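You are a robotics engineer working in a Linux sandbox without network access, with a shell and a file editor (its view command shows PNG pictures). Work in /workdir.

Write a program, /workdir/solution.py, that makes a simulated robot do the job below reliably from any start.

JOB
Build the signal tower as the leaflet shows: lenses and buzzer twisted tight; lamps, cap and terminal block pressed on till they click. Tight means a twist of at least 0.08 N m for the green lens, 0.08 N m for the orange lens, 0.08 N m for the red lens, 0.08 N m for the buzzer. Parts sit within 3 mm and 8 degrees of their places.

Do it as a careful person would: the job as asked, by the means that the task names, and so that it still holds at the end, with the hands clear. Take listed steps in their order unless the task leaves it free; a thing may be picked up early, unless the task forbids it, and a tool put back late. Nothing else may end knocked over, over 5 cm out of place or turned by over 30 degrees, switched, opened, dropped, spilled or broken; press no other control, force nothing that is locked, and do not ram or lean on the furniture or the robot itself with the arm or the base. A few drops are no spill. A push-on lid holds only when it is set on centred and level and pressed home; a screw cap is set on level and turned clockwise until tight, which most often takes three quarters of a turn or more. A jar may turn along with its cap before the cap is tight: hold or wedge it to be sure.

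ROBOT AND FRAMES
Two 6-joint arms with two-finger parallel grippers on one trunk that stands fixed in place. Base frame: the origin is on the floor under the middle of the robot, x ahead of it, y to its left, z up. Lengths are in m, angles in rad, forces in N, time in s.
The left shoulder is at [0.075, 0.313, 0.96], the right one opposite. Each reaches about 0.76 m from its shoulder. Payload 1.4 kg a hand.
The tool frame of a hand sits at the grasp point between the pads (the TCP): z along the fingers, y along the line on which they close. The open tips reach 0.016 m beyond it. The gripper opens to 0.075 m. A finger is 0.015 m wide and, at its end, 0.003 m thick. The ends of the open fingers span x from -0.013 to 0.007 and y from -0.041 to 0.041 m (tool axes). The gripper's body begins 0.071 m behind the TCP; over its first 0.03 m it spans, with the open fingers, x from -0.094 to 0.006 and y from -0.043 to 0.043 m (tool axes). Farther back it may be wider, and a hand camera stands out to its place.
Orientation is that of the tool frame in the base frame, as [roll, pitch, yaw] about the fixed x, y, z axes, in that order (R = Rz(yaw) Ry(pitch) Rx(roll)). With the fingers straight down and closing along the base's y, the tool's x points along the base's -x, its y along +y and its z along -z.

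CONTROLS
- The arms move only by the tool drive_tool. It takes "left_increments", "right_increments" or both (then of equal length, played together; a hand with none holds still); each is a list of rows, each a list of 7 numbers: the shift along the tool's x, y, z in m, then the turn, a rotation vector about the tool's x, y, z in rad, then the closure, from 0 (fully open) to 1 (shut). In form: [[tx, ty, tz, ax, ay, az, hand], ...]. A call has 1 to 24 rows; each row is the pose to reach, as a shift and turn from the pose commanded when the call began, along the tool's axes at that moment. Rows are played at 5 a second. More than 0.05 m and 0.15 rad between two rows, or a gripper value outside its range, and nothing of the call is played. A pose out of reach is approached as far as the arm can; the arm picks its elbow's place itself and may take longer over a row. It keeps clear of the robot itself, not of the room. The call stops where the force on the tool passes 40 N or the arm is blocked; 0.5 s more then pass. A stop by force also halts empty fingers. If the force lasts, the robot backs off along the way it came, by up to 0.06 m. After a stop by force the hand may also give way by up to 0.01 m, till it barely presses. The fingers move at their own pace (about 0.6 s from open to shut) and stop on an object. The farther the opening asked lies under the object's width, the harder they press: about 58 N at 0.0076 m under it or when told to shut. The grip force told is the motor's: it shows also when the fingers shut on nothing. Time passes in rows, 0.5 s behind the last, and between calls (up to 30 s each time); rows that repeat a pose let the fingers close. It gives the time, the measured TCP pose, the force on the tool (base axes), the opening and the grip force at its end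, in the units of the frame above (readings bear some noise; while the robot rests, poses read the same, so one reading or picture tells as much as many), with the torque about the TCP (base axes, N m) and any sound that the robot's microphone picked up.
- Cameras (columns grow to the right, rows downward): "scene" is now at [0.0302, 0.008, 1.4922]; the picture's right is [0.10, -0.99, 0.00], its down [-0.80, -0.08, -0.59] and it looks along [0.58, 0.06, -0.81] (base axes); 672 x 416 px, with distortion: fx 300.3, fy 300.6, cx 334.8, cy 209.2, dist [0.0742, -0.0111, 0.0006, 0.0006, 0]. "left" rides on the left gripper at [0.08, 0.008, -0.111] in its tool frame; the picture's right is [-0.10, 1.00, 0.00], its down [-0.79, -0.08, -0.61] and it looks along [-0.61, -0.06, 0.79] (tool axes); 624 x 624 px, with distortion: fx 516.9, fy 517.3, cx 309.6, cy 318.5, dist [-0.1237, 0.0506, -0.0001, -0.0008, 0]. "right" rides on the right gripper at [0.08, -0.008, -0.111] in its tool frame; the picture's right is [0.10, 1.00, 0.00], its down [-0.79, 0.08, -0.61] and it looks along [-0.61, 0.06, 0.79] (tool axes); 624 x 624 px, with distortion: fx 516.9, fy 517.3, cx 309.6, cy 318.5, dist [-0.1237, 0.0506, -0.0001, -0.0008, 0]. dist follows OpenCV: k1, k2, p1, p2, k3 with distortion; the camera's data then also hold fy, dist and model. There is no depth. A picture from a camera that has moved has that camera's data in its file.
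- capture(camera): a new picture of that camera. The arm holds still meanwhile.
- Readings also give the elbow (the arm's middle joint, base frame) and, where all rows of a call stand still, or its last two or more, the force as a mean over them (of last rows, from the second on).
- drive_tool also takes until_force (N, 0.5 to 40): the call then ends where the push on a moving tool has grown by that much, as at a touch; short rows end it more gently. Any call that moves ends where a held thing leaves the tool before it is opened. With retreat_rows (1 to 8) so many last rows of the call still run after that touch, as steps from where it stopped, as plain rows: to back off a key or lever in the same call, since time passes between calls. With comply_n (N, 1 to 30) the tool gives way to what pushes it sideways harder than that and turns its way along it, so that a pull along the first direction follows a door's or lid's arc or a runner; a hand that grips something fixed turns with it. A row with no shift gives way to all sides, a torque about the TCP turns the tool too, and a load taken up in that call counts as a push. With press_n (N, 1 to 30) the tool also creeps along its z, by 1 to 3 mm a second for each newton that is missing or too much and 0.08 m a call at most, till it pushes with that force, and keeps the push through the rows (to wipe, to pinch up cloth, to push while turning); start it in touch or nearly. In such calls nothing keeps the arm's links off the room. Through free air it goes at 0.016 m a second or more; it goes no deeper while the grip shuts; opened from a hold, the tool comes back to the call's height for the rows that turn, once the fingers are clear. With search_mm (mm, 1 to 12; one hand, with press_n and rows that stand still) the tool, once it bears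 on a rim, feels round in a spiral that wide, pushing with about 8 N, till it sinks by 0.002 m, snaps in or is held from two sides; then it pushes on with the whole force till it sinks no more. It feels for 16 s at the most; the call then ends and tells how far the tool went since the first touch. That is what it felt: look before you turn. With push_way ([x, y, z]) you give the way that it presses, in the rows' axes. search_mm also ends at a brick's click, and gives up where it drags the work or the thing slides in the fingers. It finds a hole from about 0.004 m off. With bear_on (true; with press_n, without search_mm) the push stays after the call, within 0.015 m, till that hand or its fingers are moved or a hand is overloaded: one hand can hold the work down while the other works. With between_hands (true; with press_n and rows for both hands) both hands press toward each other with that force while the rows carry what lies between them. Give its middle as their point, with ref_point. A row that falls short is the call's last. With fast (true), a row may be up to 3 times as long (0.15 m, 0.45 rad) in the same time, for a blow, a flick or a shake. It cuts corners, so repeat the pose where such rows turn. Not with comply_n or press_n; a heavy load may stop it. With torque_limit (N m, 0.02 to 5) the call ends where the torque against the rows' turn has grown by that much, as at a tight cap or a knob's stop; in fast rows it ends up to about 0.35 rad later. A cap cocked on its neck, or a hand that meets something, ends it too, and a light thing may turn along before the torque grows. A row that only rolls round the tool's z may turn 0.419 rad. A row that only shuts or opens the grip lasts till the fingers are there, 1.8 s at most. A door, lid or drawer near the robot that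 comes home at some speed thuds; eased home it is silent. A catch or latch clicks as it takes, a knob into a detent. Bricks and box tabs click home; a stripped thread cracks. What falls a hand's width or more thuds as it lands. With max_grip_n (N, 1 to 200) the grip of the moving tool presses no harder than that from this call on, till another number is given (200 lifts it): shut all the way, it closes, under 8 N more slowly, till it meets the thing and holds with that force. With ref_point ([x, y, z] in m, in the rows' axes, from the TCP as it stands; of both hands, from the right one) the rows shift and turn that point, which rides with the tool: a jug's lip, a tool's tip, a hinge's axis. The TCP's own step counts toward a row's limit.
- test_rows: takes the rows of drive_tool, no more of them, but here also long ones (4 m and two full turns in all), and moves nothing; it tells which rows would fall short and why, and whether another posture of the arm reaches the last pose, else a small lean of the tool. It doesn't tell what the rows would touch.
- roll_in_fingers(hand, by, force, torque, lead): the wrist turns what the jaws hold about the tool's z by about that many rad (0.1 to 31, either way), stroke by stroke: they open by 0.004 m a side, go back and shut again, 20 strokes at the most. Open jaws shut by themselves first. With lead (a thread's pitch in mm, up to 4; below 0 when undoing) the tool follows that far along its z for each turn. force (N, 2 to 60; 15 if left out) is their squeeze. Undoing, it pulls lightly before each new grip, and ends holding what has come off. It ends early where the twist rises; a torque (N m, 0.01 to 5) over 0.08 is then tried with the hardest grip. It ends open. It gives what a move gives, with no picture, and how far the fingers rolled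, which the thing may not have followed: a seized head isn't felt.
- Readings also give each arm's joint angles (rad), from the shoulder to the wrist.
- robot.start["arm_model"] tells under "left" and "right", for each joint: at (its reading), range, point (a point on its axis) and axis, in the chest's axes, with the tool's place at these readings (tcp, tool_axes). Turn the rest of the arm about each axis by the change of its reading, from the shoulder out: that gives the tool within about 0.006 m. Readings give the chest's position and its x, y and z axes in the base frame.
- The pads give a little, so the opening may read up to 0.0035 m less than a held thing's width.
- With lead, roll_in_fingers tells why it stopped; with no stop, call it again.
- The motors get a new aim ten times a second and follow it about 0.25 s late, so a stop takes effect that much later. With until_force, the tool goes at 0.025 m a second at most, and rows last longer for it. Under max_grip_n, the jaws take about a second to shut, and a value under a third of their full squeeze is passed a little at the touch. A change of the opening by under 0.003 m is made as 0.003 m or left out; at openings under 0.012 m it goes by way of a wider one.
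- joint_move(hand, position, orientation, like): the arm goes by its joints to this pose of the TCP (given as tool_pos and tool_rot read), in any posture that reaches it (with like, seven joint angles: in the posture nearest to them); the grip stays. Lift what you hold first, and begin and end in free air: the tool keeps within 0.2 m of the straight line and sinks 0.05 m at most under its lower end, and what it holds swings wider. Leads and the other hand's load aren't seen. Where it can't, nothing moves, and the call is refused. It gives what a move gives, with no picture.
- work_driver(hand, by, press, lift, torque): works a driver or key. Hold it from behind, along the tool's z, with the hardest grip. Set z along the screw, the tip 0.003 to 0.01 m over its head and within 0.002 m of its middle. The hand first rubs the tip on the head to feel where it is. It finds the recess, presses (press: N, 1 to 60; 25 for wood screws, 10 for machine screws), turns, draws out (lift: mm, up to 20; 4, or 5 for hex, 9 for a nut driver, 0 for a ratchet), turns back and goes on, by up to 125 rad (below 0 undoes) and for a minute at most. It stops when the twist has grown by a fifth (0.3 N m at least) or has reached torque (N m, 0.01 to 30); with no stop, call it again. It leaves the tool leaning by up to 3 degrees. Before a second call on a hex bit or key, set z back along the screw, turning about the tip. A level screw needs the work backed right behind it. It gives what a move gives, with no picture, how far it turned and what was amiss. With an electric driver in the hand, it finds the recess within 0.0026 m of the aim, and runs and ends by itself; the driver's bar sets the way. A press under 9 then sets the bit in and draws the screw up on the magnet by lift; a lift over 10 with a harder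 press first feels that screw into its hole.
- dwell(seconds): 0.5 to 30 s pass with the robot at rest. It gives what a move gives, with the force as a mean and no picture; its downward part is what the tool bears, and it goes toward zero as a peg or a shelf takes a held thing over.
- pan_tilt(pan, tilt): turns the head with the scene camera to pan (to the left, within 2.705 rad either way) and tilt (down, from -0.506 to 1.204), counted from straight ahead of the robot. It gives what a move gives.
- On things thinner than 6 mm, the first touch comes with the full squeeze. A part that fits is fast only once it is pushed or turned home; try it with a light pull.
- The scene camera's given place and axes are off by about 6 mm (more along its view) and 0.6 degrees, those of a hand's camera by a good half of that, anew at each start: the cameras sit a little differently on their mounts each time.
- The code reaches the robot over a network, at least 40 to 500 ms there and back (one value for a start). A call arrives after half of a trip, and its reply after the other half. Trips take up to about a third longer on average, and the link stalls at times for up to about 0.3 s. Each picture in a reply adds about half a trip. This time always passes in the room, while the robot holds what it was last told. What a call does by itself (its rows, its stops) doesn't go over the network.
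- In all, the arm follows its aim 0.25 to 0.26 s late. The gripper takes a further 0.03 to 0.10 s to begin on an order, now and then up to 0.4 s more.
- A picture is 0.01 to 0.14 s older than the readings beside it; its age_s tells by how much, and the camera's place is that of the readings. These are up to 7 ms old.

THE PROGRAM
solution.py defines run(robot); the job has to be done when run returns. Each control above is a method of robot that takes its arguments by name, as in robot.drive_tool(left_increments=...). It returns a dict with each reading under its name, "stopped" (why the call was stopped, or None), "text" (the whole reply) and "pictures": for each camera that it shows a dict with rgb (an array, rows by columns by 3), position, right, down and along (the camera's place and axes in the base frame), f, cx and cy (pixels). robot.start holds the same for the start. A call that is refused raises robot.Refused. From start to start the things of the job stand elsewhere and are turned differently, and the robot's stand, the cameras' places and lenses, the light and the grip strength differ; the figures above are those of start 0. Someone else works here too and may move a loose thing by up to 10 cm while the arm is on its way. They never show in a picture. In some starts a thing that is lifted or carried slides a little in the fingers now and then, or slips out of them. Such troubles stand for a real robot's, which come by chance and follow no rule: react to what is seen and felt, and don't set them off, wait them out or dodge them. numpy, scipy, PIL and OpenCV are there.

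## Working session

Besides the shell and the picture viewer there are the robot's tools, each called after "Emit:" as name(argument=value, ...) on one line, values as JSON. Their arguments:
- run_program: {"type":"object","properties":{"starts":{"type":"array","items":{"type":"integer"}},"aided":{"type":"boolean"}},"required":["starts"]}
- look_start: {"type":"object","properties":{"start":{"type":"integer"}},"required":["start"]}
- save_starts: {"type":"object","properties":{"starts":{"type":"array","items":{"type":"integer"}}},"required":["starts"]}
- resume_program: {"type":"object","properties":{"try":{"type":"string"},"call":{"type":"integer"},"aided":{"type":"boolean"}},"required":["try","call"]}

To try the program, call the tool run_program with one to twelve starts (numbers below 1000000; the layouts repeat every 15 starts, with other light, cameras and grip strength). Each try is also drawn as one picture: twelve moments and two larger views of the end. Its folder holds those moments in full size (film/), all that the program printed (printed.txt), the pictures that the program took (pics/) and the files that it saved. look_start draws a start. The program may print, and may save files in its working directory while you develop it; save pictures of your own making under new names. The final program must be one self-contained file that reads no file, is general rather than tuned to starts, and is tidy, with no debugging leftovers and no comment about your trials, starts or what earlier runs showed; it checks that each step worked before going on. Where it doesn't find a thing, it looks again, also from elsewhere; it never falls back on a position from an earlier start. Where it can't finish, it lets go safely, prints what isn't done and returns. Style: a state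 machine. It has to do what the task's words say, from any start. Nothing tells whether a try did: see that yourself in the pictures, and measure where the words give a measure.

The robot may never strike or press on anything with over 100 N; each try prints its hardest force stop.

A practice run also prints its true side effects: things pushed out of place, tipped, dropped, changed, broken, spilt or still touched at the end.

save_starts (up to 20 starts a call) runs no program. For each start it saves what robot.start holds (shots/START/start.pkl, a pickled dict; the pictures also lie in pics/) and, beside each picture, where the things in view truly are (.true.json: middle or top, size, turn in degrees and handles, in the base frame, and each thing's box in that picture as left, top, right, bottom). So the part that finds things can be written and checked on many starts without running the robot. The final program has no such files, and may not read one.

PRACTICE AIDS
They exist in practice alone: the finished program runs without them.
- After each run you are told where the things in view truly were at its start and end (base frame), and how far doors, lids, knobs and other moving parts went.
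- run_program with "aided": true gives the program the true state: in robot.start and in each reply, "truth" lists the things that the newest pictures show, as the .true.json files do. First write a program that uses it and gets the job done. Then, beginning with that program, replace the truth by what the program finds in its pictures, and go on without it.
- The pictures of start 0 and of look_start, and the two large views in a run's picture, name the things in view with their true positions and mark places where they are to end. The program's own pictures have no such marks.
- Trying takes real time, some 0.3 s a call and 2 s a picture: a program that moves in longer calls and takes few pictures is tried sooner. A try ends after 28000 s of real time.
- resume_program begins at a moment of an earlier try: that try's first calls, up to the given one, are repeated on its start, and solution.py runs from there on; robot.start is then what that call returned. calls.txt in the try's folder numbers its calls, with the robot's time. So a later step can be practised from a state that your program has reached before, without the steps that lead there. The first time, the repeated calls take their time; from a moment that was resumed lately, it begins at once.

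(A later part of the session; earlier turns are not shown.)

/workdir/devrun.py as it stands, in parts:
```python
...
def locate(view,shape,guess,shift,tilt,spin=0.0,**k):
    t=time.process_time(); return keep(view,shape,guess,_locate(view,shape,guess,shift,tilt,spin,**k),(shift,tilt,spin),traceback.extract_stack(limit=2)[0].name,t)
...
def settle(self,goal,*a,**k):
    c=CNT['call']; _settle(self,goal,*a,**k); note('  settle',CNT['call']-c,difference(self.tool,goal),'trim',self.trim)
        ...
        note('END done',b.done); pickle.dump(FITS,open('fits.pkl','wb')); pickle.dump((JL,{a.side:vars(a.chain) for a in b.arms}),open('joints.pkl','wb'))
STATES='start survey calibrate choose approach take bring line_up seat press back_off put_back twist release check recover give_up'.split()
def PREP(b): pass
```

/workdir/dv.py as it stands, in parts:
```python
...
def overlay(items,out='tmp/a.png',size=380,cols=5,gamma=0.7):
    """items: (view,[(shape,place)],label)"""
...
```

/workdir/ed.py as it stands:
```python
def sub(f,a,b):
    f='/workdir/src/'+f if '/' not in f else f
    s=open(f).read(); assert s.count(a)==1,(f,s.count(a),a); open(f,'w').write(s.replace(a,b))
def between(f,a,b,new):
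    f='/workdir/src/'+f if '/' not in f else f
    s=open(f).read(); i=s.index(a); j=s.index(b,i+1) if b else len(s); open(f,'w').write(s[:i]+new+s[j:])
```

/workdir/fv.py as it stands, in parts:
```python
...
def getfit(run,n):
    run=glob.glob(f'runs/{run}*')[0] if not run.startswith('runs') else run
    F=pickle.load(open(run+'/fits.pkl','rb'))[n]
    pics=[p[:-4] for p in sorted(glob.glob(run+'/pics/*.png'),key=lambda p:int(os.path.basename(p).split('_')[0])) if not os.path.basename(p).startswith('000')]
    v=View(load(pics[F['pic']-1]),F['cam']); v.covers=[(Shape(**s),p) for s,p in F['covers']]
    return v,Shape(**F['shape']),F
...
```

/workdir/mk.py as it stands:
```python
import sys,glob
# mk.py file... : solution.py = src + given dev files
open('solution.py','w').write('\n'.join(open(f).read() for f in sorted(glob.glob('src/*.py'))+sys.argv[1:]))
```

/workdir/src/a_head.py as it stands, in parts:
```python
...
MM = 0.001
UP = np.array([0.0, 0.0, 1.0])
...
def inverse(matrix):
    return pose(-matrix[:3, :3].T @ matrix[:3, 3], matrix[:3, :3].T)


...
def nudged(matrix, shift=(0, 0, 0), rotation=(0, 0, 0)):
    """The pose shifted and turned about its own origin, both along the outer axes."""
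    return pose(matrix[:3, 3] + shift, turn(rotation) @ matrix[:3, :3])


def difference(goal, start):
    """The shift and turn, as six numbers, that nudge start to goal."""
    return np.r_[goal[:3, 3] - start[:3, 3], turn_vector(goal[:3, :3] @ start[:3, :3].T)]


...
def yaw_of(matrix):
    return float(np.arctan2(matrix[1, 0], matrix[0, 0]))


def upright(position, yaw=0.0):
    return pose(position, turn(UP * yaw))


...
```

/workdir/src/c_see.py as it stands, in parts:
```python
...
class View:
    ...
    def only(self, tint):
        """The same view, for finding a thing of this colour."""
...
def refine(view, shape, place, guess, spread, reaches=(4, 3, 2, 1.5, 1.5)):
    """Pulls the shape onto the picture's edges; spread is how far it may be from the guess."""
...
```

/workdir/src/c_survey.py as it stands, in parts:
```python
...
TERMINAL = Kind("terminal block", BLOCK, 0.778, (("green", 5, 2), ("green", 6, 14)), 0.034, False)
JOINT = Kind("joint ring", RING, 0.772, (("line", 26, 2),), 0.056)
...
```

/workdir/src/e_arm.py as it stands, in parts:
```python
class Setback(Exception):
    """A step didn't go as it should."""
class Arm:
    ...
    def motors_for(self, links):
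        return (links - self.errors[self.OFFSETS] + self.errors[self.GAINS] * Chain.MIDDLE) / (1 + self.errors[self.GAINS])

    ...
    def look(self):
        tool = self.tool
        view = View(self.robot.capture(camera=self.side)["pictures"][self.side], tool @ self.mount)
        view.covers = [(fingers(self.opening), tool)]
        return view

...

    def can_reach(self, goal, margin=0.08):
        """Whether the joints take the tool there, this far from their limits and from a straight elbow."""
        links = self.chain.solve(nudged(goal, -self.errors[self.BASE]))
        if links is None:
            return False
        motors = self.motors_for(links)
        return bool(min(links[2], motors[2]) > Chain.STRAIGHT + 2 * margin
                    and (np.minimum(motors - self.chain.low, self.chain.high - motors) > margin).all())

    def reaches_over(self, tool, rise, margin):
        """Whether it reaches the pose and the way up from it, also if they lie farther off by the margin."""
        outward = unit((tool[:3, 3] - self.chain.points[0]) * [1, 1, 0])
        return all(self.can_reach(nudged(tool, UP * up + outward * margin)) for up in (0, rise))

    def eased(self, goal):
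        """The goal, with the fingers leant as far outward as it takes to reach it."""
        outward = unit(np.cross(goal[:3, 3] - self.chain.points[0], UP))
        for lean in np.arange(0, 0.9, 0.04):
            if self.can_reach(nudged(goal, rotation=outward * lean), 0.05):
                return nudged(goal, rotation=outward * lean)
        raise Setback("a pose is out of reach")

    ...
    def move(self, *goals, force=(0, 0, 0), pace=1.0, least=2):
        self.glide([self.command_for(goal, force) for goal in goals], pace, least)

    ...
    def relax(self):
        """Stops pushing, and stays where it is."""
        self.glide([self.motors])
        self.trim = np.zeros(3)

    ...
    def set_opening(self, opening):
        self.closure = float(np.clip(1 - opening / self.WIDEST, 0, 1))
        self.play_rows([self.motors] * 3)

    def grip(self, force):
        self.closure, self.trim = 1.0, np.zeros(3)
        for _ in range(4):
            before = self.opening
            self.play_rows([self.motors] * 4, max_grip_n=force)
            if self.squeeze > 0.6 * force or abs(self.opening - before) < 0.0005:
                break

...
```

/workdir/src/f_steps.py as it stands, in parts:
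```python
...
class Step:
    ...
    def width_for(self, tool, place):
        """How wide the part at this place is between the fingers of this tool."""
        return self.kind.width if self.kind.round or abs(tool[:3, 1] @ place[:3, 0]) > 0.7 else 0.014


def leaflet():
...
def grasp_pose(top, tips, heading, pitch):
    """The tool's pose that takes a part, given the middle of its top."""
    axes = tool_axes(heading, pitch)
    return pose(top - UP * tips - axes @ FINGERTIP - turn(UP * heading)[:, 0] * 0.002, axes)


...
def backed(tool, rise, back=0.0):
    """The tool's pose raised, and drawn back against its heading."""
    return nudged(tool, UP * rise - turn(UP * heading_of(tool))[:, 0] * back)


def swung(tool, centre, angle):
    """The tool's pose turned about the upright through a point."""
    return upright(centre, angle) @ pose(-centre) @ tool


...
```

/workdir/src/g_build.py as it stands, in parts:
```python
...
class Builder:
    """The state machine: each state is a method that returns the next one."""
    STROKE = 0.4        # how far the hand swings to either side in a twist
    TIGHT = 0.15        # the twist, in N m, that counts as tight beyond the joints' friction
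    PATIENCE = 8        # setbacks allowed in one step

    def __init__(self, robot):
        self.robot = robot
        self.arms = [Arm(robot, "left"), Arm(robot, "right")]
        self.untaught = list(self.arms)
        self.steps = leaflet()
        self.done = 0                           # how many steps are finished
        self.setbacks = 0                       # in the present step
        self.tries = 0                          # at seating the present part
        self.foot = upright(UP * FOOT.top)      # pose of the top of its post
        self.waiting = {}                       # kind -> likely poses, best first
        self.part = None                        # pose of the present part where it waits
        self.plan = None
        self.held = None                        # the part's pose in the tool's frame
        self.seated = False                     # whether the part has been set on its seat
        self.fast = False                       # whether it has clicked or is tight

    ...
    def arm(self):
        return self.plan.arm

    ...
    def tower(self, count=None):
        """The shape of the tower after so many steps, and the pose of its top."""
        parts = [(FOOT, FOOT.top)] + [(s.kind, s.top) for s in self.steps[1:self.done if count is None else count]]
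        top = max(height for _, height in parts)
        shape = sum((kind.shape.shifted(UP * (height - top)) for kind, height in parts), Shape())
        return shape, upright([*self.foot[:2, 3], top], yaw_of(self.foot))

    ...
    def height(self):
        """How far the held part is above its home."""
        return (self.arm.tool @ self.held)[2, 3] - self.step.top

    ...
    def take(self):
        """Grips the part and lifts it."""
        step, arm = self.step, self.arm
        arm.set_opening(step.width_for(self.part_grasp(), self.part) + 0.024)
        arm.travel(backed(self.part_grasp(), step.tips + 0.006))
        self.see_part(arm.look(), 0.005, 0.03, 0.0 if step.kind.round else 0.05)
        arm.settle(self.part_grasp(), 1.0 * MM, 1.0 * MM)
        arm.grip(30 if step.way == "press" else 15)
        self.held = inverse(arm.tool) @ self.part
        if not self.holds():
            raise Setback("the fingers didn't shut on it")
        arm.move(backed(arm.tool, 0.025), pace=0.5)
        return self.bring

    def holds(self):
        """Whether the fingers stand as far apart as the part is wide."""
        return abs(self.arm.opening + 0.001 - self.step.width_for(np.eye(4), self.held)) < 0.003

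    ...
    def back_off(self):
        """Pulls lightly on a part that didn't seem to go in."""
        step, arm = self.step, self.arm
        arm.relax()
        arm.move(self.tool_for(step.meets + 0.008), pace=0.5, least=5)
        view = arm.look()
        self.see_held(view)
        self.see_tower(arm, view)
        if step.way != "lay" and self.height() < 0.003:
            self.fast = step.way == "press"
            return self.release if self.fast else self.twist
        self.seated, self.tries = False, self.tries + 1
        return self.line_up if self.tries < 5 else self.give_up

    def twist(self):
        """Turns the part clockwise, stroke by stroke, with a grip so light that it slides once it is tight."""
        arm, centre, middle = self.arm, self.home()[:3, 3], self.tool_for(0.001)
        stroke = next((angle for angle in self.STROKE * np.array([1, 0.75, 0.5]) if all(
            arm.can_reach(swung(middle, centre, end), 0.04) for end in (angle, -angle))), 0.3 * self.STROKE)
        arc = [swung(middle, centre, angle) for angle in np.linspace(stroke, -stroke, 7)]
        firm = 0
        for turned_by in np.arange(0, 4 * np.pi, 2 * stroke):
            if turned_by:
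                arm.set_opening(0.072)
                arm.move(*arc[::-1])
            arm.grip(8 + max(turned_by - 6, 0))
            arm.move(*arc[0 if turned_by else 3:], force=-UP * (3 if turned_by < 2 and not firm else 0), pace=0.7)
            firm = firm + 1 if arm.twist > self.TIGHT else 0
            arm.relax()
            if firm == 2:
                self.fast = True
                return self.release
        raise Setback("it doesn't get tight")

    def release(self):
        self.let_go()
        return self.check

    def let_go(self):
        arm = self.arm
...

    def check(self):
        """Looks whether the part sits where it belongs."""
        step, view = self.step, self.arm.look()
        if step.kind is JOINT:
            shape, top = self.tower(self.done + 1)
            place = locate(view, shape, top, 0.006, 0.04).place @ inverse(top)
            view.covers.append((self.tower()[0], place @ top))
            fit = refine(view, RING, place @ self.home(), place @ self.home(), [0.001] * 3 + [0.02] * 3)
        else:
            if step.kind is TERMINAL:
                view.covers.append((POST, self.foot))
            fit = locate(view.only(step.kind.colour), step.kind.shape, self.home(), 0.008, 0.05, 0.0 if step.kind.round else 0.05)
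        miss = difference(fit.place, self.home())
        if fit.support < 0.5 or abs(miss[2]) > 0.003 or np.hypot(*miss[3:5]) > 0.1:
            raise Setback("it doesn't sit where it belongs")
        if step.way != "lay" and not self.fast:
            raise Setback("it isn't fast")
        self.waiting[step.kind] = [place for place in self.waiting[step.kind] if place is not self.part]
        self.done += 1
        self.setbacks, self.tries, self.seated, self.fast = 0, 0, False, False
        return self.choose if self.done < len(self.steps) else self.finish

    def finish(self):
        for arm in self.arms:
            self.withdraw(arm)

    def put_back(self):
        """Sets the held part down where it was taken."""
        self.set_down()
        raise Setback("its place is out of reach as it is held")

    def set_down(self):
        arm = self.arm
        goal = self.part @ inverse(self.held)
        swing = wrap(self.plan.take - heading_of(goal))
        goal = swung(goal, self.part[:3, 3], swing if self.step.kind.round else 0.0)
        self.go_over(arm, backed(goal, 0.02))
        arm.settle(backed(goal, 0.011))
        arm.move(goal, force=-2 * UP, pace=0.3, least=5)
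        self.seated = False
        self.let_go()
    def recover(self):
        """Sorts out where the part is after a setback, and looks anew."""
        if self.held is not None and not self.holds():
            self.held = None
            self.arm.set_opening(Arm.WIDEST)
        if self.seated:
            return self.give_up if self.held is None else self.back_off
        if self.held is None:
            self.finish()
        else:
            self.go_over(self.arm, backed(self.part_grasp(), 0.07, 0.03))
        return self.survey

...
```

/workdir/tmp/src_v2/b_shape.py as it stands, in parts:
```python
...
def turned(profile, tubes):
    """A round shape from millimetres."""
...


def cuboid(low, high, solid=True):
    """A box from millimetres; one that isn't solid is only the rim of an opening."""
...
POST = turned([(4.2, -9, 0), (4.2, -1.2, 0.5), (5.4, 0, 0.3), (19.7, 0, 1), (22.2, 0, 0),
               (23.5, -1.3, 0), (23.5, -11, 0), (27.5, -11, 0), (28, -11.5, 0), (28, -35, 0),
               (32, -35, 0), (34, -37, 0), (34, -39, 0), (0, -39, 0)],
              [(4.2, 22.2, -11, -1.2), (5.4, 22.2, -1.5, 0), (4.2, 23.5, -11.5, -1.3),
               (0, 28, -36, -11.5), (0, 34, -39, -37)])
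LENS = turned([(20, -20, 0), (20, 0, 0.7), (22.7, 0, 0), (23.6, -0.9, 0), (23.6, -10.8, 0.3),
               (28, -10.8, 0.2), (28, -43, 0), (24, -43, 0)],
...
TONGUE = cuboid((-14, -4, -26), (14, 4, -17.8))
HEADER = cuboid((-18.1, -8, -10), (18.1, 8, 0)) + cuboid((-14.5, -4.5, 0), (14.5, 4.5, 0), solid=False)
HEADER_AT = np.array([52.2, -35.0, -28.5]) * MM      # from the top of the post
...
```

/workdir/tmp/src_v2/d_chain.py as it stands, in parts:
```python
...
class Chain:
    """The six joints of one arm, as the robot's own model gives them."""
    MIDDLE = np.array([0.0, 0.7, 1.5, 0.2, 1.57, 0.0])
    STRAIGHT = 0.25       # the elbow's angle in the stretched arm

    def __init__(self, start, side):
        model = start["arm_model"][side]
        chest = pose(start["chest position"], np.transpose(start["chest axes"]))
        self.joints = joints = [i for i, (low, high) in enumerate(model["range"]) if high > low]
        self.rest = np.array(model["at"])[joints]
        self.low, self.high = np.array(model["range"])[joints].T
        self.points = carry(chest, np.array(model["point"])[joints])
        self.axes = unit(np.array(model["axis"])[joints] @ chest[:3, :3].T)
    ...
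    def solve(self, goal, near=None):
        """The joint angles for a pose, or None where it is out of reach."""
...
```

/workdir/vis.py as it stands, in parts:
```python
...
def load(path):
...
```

```bash
cd /workdir && for r in 2 5 7; do grep "^    seat\|^    line_up" runs/016_start$r/dev.txt | sed 's/ F .*//; s/^ *//; s/|.*//' | paste -sd' ' | sed 's/line_up/\n/g; s/ seat / ->/g' | paste -sd' ' | fold -w 200; done; grep "stroke" runs/016_start2/dev.txt | sed 's/.*Tz \([^ ]*\).*/\1/' | paste -sd' ';grep "stroke" runs/016_start5/dev.txt | sed 's/.*Tz \([^ ]*\).*/\1/' | paste -sd' ';grep "stroke" runs/016_start7/dev.txt | sed 's/.*Tz \([^ ]*\).*/\1/' | paste -sd' '; grep -h "check" runs/016_start7/dev.txt | grep fit | cut -c7-70 | paste - - 
```

```text
  [0.6 0.6 11.8 ->[1.0 0.4 5.8   [-0.1 -0.3 11.9 ->[0.6 -0.7 0.9   [0.2 0.5 14.6 ->[-0.7 -0.1 4.2   [0.3 0.2 12.8 ->[0.7 -0.2 7.8   [0.5 -0.1 8.6 ->[1.2 -0.2 0.3   [0.7 0.1 14.3 ->[-0.0 0.2 0.5   [0.3
 0.2 13.4 ->[0.6 -0.1 6.4   [-0.1 0.7 8.3 ->[-0.3 -0.1 1.2   [0.4 0.2 13.7 ->[-0.7 -0.1 3.8   [-0.2 -0.2 13.0 ->[0.4 -0.6 6.9   [0.2 -0.2 8.4 ->[-0.1 -0.3 1.8   [-0.1 -0.5 12.5 ->[-0.1 -0.3 6.3   [0.2
 0.5 8.3 ->[-1.1 -0.3 2.2   [0.3 0.7 9.8 ->[0.3 0.9 0.9
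  [-0.5 0.2 12.6 ->[0.0 0.1 -0.3   [0.5 -0.2 14.2 ->[-0.7 -0.4 5.8   [0.0 0.4 11.7 ->[0.3 0.0 6.1   [-0.2 0.1 7.9 ->[0.2 -0.4 1.2   [-0.3 -0.0 14.7 ->[-0.4 0.3 4.9   [0.2 0.1 12.4 ->[0.2 0.6 7.1   [-0
.4 0.5 7.9 ->[0.1 1.0 2.2   [-0.4 0.2 13.8 ->[0.1 0.2 4.9   [0.2 -0.2 12.3 ->[-0.3 0.3 7.5   [-0.1 -0.3 7.9 ->[-0.7 -0.7 1.8   [-0.5 0.1 15.0 ->[0.1 0.1 5.4   [-0.5 -0.2 8.5 ->[-0.8 0.0 1.9   [-0.7 0.
2 8.3 ->[-0.8 0.6 1.1
  [0.0 0.3 11.7 ->[-1.0 0.0 5.9   [-0.2 -0.3 11.4 ->[0.8 0.3 4.9   [-0.1 -0.4 13.6 ->[-0.0 -0.9 5.6   [-0.4 -0.1 10.7 ->[0.5 -0.5 5.9   [-0.1 -0.6 8.7 ->[-0.4 -0.0 1.2   [-0.4 0.2 13.5 ->[-1.3 -0.2 6.
2   [0.5 -0.5 15.6 ->[-0.4 -0.2 7.1   [0.1 -0.0 9.0 ->[0.2 -0.6 1.3   [-0.2 -0.4 14.4 ->[-0.2 0.1 1.3   [0.2 0.3 12.5 ->[-0.0 -0.1 6.4   [0.3 0.3 7.8 ->[-0.2 -0.0 1.7   [0.2 0.1 13.2 ->[-1.5 -0.4 7.0 
  [-0.0 -0.2 8.5 ->[-0.3 0.3 1.7   [0.6 -0.3 8.9 ->[-0.3 0.3 -0.1
0.05 0.06 0.05 0.09 0.14 0.04 0.11 0.15 0.18 0.17 0.03 0.06 0.05 0.06 0.25 0.26 0.07 0.05 0.07 0.01 0.3 0.28 0.07 0.06 0.05 0.09 0.33 0.27
-0.01 0.03 0.04 0.09 0.24 0.3 0.08 0.05 0.04 0.05 0.23 0.29 0.07 0.02 0.06 0.08 0.29 0.39 0 0.04 0.09 0.1 0.39 0.31
0.08 0.09 0.09 0.06 0.22 0.18 0.07 0.03 0.06 0.14 0.26 0.25 0.03 0.08 0.05 0.08 0.26 0.25 0.09 0.07 0.05 0.09 0.24 0.19
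25 check [-0.2 -0.2 1.1|-0.6 0.2 -0.9] sup 0.77 sc 0.48 n 151 0.	39 check [-0.8 -0.6 1.0|0.6 -0.5 0.0] sup 0.78 sc 0.52 n 633 0.6
40 check [0.2 0.1 -0.5|0.0 0.0 0.0] sup 0.93 sc 0.79 n 98 0.0s	49 check [1.5 -0.3 -0.6|0.3 0.8 0.0] sup 0.85 sc 0.58 n 284 0.3s
61 check [0.9 -0.3 -0.0|0.2 0.5 0.0] sup 0.90 sc 0.66 n 455 0.6s	75 check [-0.0 -0.3 0.4|0.2 -0.1 0.0] sup 0.74 sc 0.51 n 1105 0.
76 check [-0.5 -0.3 -0.1|-0.1 -0.3 -0.0] sup 0.86 sc 0.57 n 137 	88 check [0.2 -0.3 0.2|0.7 1.0 -0.0] sup 0.83 sc 0.56 n 269 0.3s
103 check [0.7 -0.0 -0.0|0.1 0.4 0.0] sup 0.96 sc 0.62 n 430 0.3	114 check [0.7 -0.7 0.4|0.2 0.3 0.0] sup 0.76 sc 0.56 n 1403 1.0
115 check [-0.1 -0.2 -0.3|0.3 -0.3 -0.0] sup 0.90 sc 0.62 n 114 	124 check [0.4 0.2 1.0|0.5 2.1 0.0] sup 0.85 sc 0.54 n 284 0.4s
136 check [0.3 0.3 0.4|-0.1 0.1 -0.0] sup 0.91 sc 0.68 n 443 0.3	147 check [0.1 0.0 0.0|0.2 0.4 -0.0] sup 0.84 sc 0.61 n 1270 1.8
148 check [-0.2 -0.2 -0.3|-0.3 -0.3 0.0] sup 0.55 sc 0.33 n 116 	160 check [0.5 -0.4 1.1|0.3 0.2 0.0] sup 0.88 sc 0.64 n 419 0.4s
172 check [0.4 0.0 0.5|0.4 -0.0 0.0] sup 0.84 sc 0.56 n 298 0.3s	
```

```bash
cd /workdir && python3 - <<'E'
from ed import *
G='g_build.py'
between('b_shape.py','LENS = turned','HEADER = cuboid','''LENS = turned([(20, -20, 0), (20, 0, 0.7), (22.4, 0, 0), (23.6, -1.5, 0), (23.6, -10.8, 0.3),
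               (28, -10.8, 0.2), (28, -43.1, 0), (24, -43.1, 0)],
              [(20, 22.4, -2, 0), (20, 23.6, -12, -1.5), (20, 28, -43.1, -10.8)])
LAMP = turned([(4.2, -9, 0), (4.2, -1.2, 0.4), (5.7, 0, 0.3), (7.1, 0, 0.6), (13, 0, 0.4),
               (13, -11.7, 0), (13.1, -11.7, 0), (13.1, -37, 0), (0, -37, 0)],
              [(5.7, 13, -12, 0), (4.2, 13, -10, -1.2), (0, 13.1, -37, -9)])
RING = turned([(26, -4.9, 0), (24.85, -4.9, 0), (24.85, 0, 0.1), (28, 0, 0.1), (28, -4.9, 0), (26, -4.9, 0)],
              [(24.85, 28, -4.9, 0)])
BUZZER = turned([(0, 0, 0), (22.2, 0, 0.2), (23.5, -1.3, 0.2), (23.5, -5.7, 0), (27.2, -5.7, 0),
                 (28, -6.4, 0.2), (28, -32, 0), (0, -32, 0)],
                [(0, 22.2, -2, 0), (0, 23.5, -7, -1.3), (0, 28, -32, -6.4)])
CAP = turned([(0, 0, 0), (26, 0, 0.2), (28, -2.1, 0.2), (28, -14, 0), (0, -14, 0)],
             [(0, 26, -2.2, 0), (0, 28, -14, -2.1)])
BLOCK = cuboid((-17, -6.9, -17.7), (17, 6.9, 0))
TONGUE = cuboid((-14, -3.7, -25.6), (14, 3.7, -17.7))
''')
between('e_arm.py','    def can_reach','    def reaches_over','''    def can_reach(self, goal, elbow=0.55):
        """Whether the joints take the tool there, clear of their limits and with the elbow bent this far."""
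        links = self.chain.solve(nudged(goal, -self.errors[self.BASE]))
        if links is None:
            return False
        motors = self.motors_for(links)
        return bool(min(links[2], motors[2]) > elbow
                    and (np.minimum(motors - self.chain.low, self.chain.high - motors) > 0.06).all())

''')
sub('e_arm.py','rotation=outward * lean), 0.05)','rotation=outward * lean), 0.65)')
sub('d_chain.py','''    STRAIGHT = 0.25       # the elbow's angle in the stretched arm
''','')
sub(G,'swung(middle, centre, end), 0.04)','swung(middle, centre, end), 0.5)')
between(G,'        firm = 0\n','    def release','''        grip, firm = 8, 0
        for turned_by in np.arange(stroke, 4 * np.pi, 2 * stroke):
            if turned_by > stroke:
                arm.set_opening(0.072)
                arm.move(*arc[::-1])
            arm.grip(grip)
            arm.move(*arc[0 if turned_by > stroke else 3:], force=-UP * (3 if turned_by < 2.5 else 0), pace=0.7)
            firm = firm + 1 if arm.twist > self.TIGHT else 0
            arm.relax()
            if turned_by > self.THREAD and firm >= 2:
                self.fast = True
                return self.release
            if turned_by > self.THREAD and not firm:
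                grip += 1.5
        raise Setback("it doesn't get tight")

''')
sub(G,'''    TIGHT = 0.15        # the twist, in N m, that counts as tight beyond the joints' friction
''','''    THREAD = 4.2        # how far a part is turned at the least
    TIGHT = 0.18        # the twist, in N m, that counts as tight with the joints' friction in it
''')
E
cat > t20.py <<'E'
from fv import *
items=[];steps=leaflet()
for run in('016_start2','016_start5','016_start7'):
  for F in pickle.load(open('runs/'+run+'/fits.pkl','rb')):
    if F['who']=='check' and F['args'] is None:
        v,s,F=getfit(run,F['n']); f=refine(v,RING,F['guess'],F['guess'],[0.001]*3+[0.02]*3); items.append((v,[(RING,f.place)],'%.2f %.2f'%(F['support'],f.support)))
overlay(items,size=300,cols=4)
E
python3 t20.py;  (python3 t15.py 0 1 3 4 6 > tmp/o1 & python3 t15.py 11 13 14 10 12 > tmp/o2; wait) ; cat tmp/o1 tmp/o2
```

```text
 0 L0.80 R0.65 L0.35 L0.60 L0.45 L0.35 L0.40 R0.70 L0.40 L0.65 R0.75 R0.75 R0.80
 1 R0.50 R0.65 L0.35 L0.35 R0.65 L0.35 L0.35 R0.70 L0.40 L0.45 R0.75 R0.75 R0.80
 3 R0.65 R0.55 L0.50 L0.55 R0.60 L0.55   ?   R0.60 L0.60 L0.65 R0.65 R0.70   ?  
 4 R0.70 L0.35 L0.35 L0.35 R0.55 L0.35 L0.35 R0.55 L0.35 L0.40 R0.60 R0.65 R0.65
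 6 R0.65 R0.45 L0.40 L0.40 R0.50 L0.45 L0.45 R0.55 L0.50 L0.50 R0.60 R0.60 R0.65
11 R0.70 L0.55 L0.45 L0.50 L0.45 L0.50 L0.55 R0.80 L0.55 L0.60 R0.85 L0.75 R0.85
13 R0.80 R0.65 L0.55 L0.55 R0.65 L0.55 L0.60 R0.70 L0.60 L0.65 R0.75 R0.75 R0.80
14 L0.35 L0.35 L0.35 L0.35 L0.35 L0.35 L0.35 L0.65 L0.35 L0.35 L0.50 L0.40 R0.85
10 L0.35 L0.35 L0.35 L0.35 L0.35 L0.35 L0.35 L0.50 L0.35 L0.35 L0.35 L0.35 R0.75
12 R0.45 R0.50 L0.35 L0.45 R0.55 L0.35 L0.35 R0.60 L0.35 L0.65 R0.65 R0.65 R0.70
```

View /workdir/tmp/a.png

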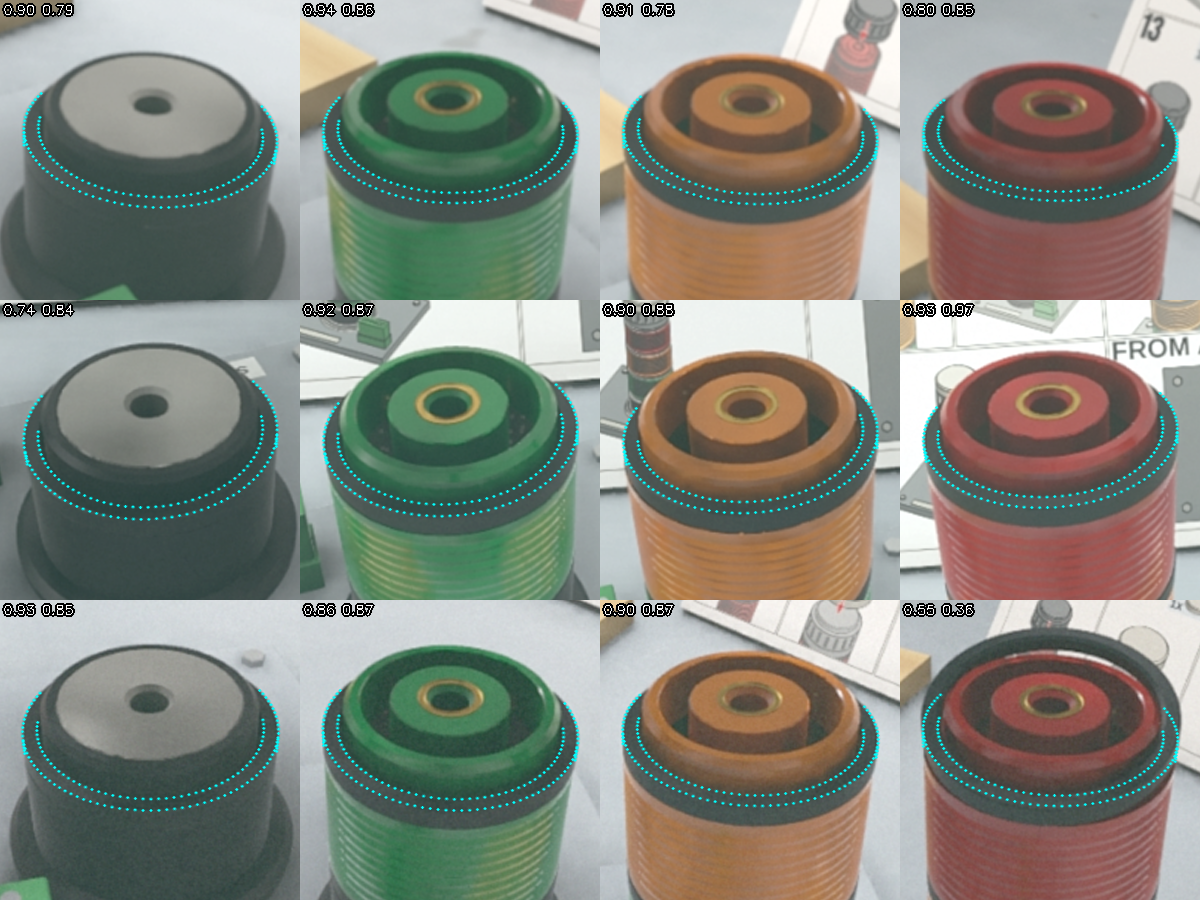

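```bash
cd /workdir && python3 - <<'E'
from ed import *
G='g_build.py'
between(G,'    def check','    def finish','''    def check(self):
        """Looks whether the part sits where it belongs."""
        step, view, home = self.step, self.arm.look(), self.home()
        if step.kind is JOINT:
            shape, top = self.tower(self.done + 1)
            offset = locate(view, shape, top, 0.006, 0.04).place @ inverse(top)
            view.covers.append((self.tower()[0], offset @ self.tower()[1]))
            home = offset @ home
            fit = refine(view, RING, home, home, [0.001] * 3 + [0.02] * 3)
        else:
            if step.kind is TERMINAL:
                view.covers.append((POST, self.foot))
            fit = locate(view.only(step.kind.colour), step.kind.shape, home, 0.008, 0.05, 0.0 if step.kind.round else 0.05)
        miss = difference(fit.place, home)
        sits = fit.support > 0.6 and abs(miss[2]) < 0.003 and np.hypot(*miss[3:5]) < 0.1
        if sits and (self.fast or step.way == "lay"):
            self.waiting[step.kind] = [place for place in self.waiting[step.kind] if place is not self.part]
            self.done += 1
            self.setbacks, self.tries, self.seated, self.fast = 0, 0, False, False
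            return self.choose if self.done < len(self.steps) else self.finish
        self.tries, self.fast = self.tries + 1, False
        if self.tries >= self.ATTEMPTS:
            return self.give_up
        if not sits:
            fit = locate(view.only(step.kind.colour), step.kind.shape, nudged(home, UP * 0.005), 0.012, 0.35)
        if fit.support < 0.5:
            self.seated = False
            raise Setback("it has come off the tower")
        self.loose = fit.place
        return self.tamp if step.kind is JOINT and np.linalg.norm((fit.place - home)[:2, 3]) < 0.006 else self.regrip

    def tamp(self):
        """Pushes down a ring that hangs on the neck, with a fingertip at either side."""
        arm, touch = self.arm, grasp_pose(self.home()[:3, 3], 0, self.plan.put, self.plan.pitch)
        arm.set_opening(0.051)
        arm.settle(backed(touch, 0.018))
        arm.move(touch, force=-2 * UP, pace=0.3, least=8)
        self.let_go()
        return self.check

    def regrip(self):
        """Takes hold again of a part that lies on its seat but isn't home."""
        step, arm = self.step, self.arm
        place = upright(self.loose[:3, 3], yaw_of(self.home()))
        grasp = step.grasp(place, self.plan.put, self.plan.pitch)
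        arm.set_opening(step.width_for(grasp, place) + step.release)
        arm.settle(backed(grasp, step.tips + 0.004))
        arm.settle(grasp, 1.0 * MM, 1.5 * MM, tries=2)
        self.take_hold(place)
        return self.twist if step.way == "twist" and self.height() < 0.0035 else self.back_off

''')
sub(G,'''        arm.grip(30 if step.way == "press" else 15)
        self.held = inverse(arm.tool) @ self.part
        if not self.holds():
            raise Setback("the fingers didn't shut on it")
        arm.move(backed(arm.tool, 0.025), pace=0.5)
        return self.bring
''','''        self.take_hold(self.part)
        arm.move(backed(arm.tool, 0.025), pace=0.5)
        return self.bring

    def take_hold(self, place):
        self.arm.grip(30 if self.step.way == "press" else 15)
        self.held = inverse(self.arm.tool) @ place
        if not self.holds():
            raise Setback("the fingers didn't shut on it")
''')
sub(G,'self.tries < 5 else','self.tries < self.ATTEMPTS else')
sub(G,'''    PATIENCE = 8 ''','''    ATTEMPTS = 7        # at seating one part
    PATIENCE = 8 ''')
sub(G,'''        self.fast = False                       #''','''        self.loose = None                       # its pose, if it was let go there short of home
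        self.fast = False                       #''')
sub(G,'''        if self.seated:
            return self.give_up if self.held is None else self.back_off
''','''        if self.seated:
            return self.release if self.held is None or self.fast else self.back_off
''')
E
sed -i 's/back_off put_back twist/back_off put_back tamp regrip twist/' devrun.py; python3 mk.py devrun.py; sed -n '/def recover/,/def give_up/p;/def let_go/,/def check/p' src/g_build.py
```

```text
    def let_go(self):
        arm = self.arm
        arm.relax()
        arm.set_opening(arm.opening + self.step.release)
        self.held = None
        arm.move(backed(arm.tool, self.step.tips + 0.004), backed(arm.tool, self.step.tips + 0.015, 0.015), pace=0.5)

    def check(self):
    def recover(self):
        """Sorts out where the part is after a setback, and looks anew."""
        if self.held is not None and not self.holds():
            self.held = None
            self.arm.set_opening(Arm.WIDEST)
        if self.seated:
            return self.release if self.held is None or self.fast else self.back_off
        if self.held is None:
            self.finish()
        else:
            self.go_over(self.arm, backed(self.part_grasp(), 0.07, 0.03))
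        return self.survey

    def give_up(self):
```

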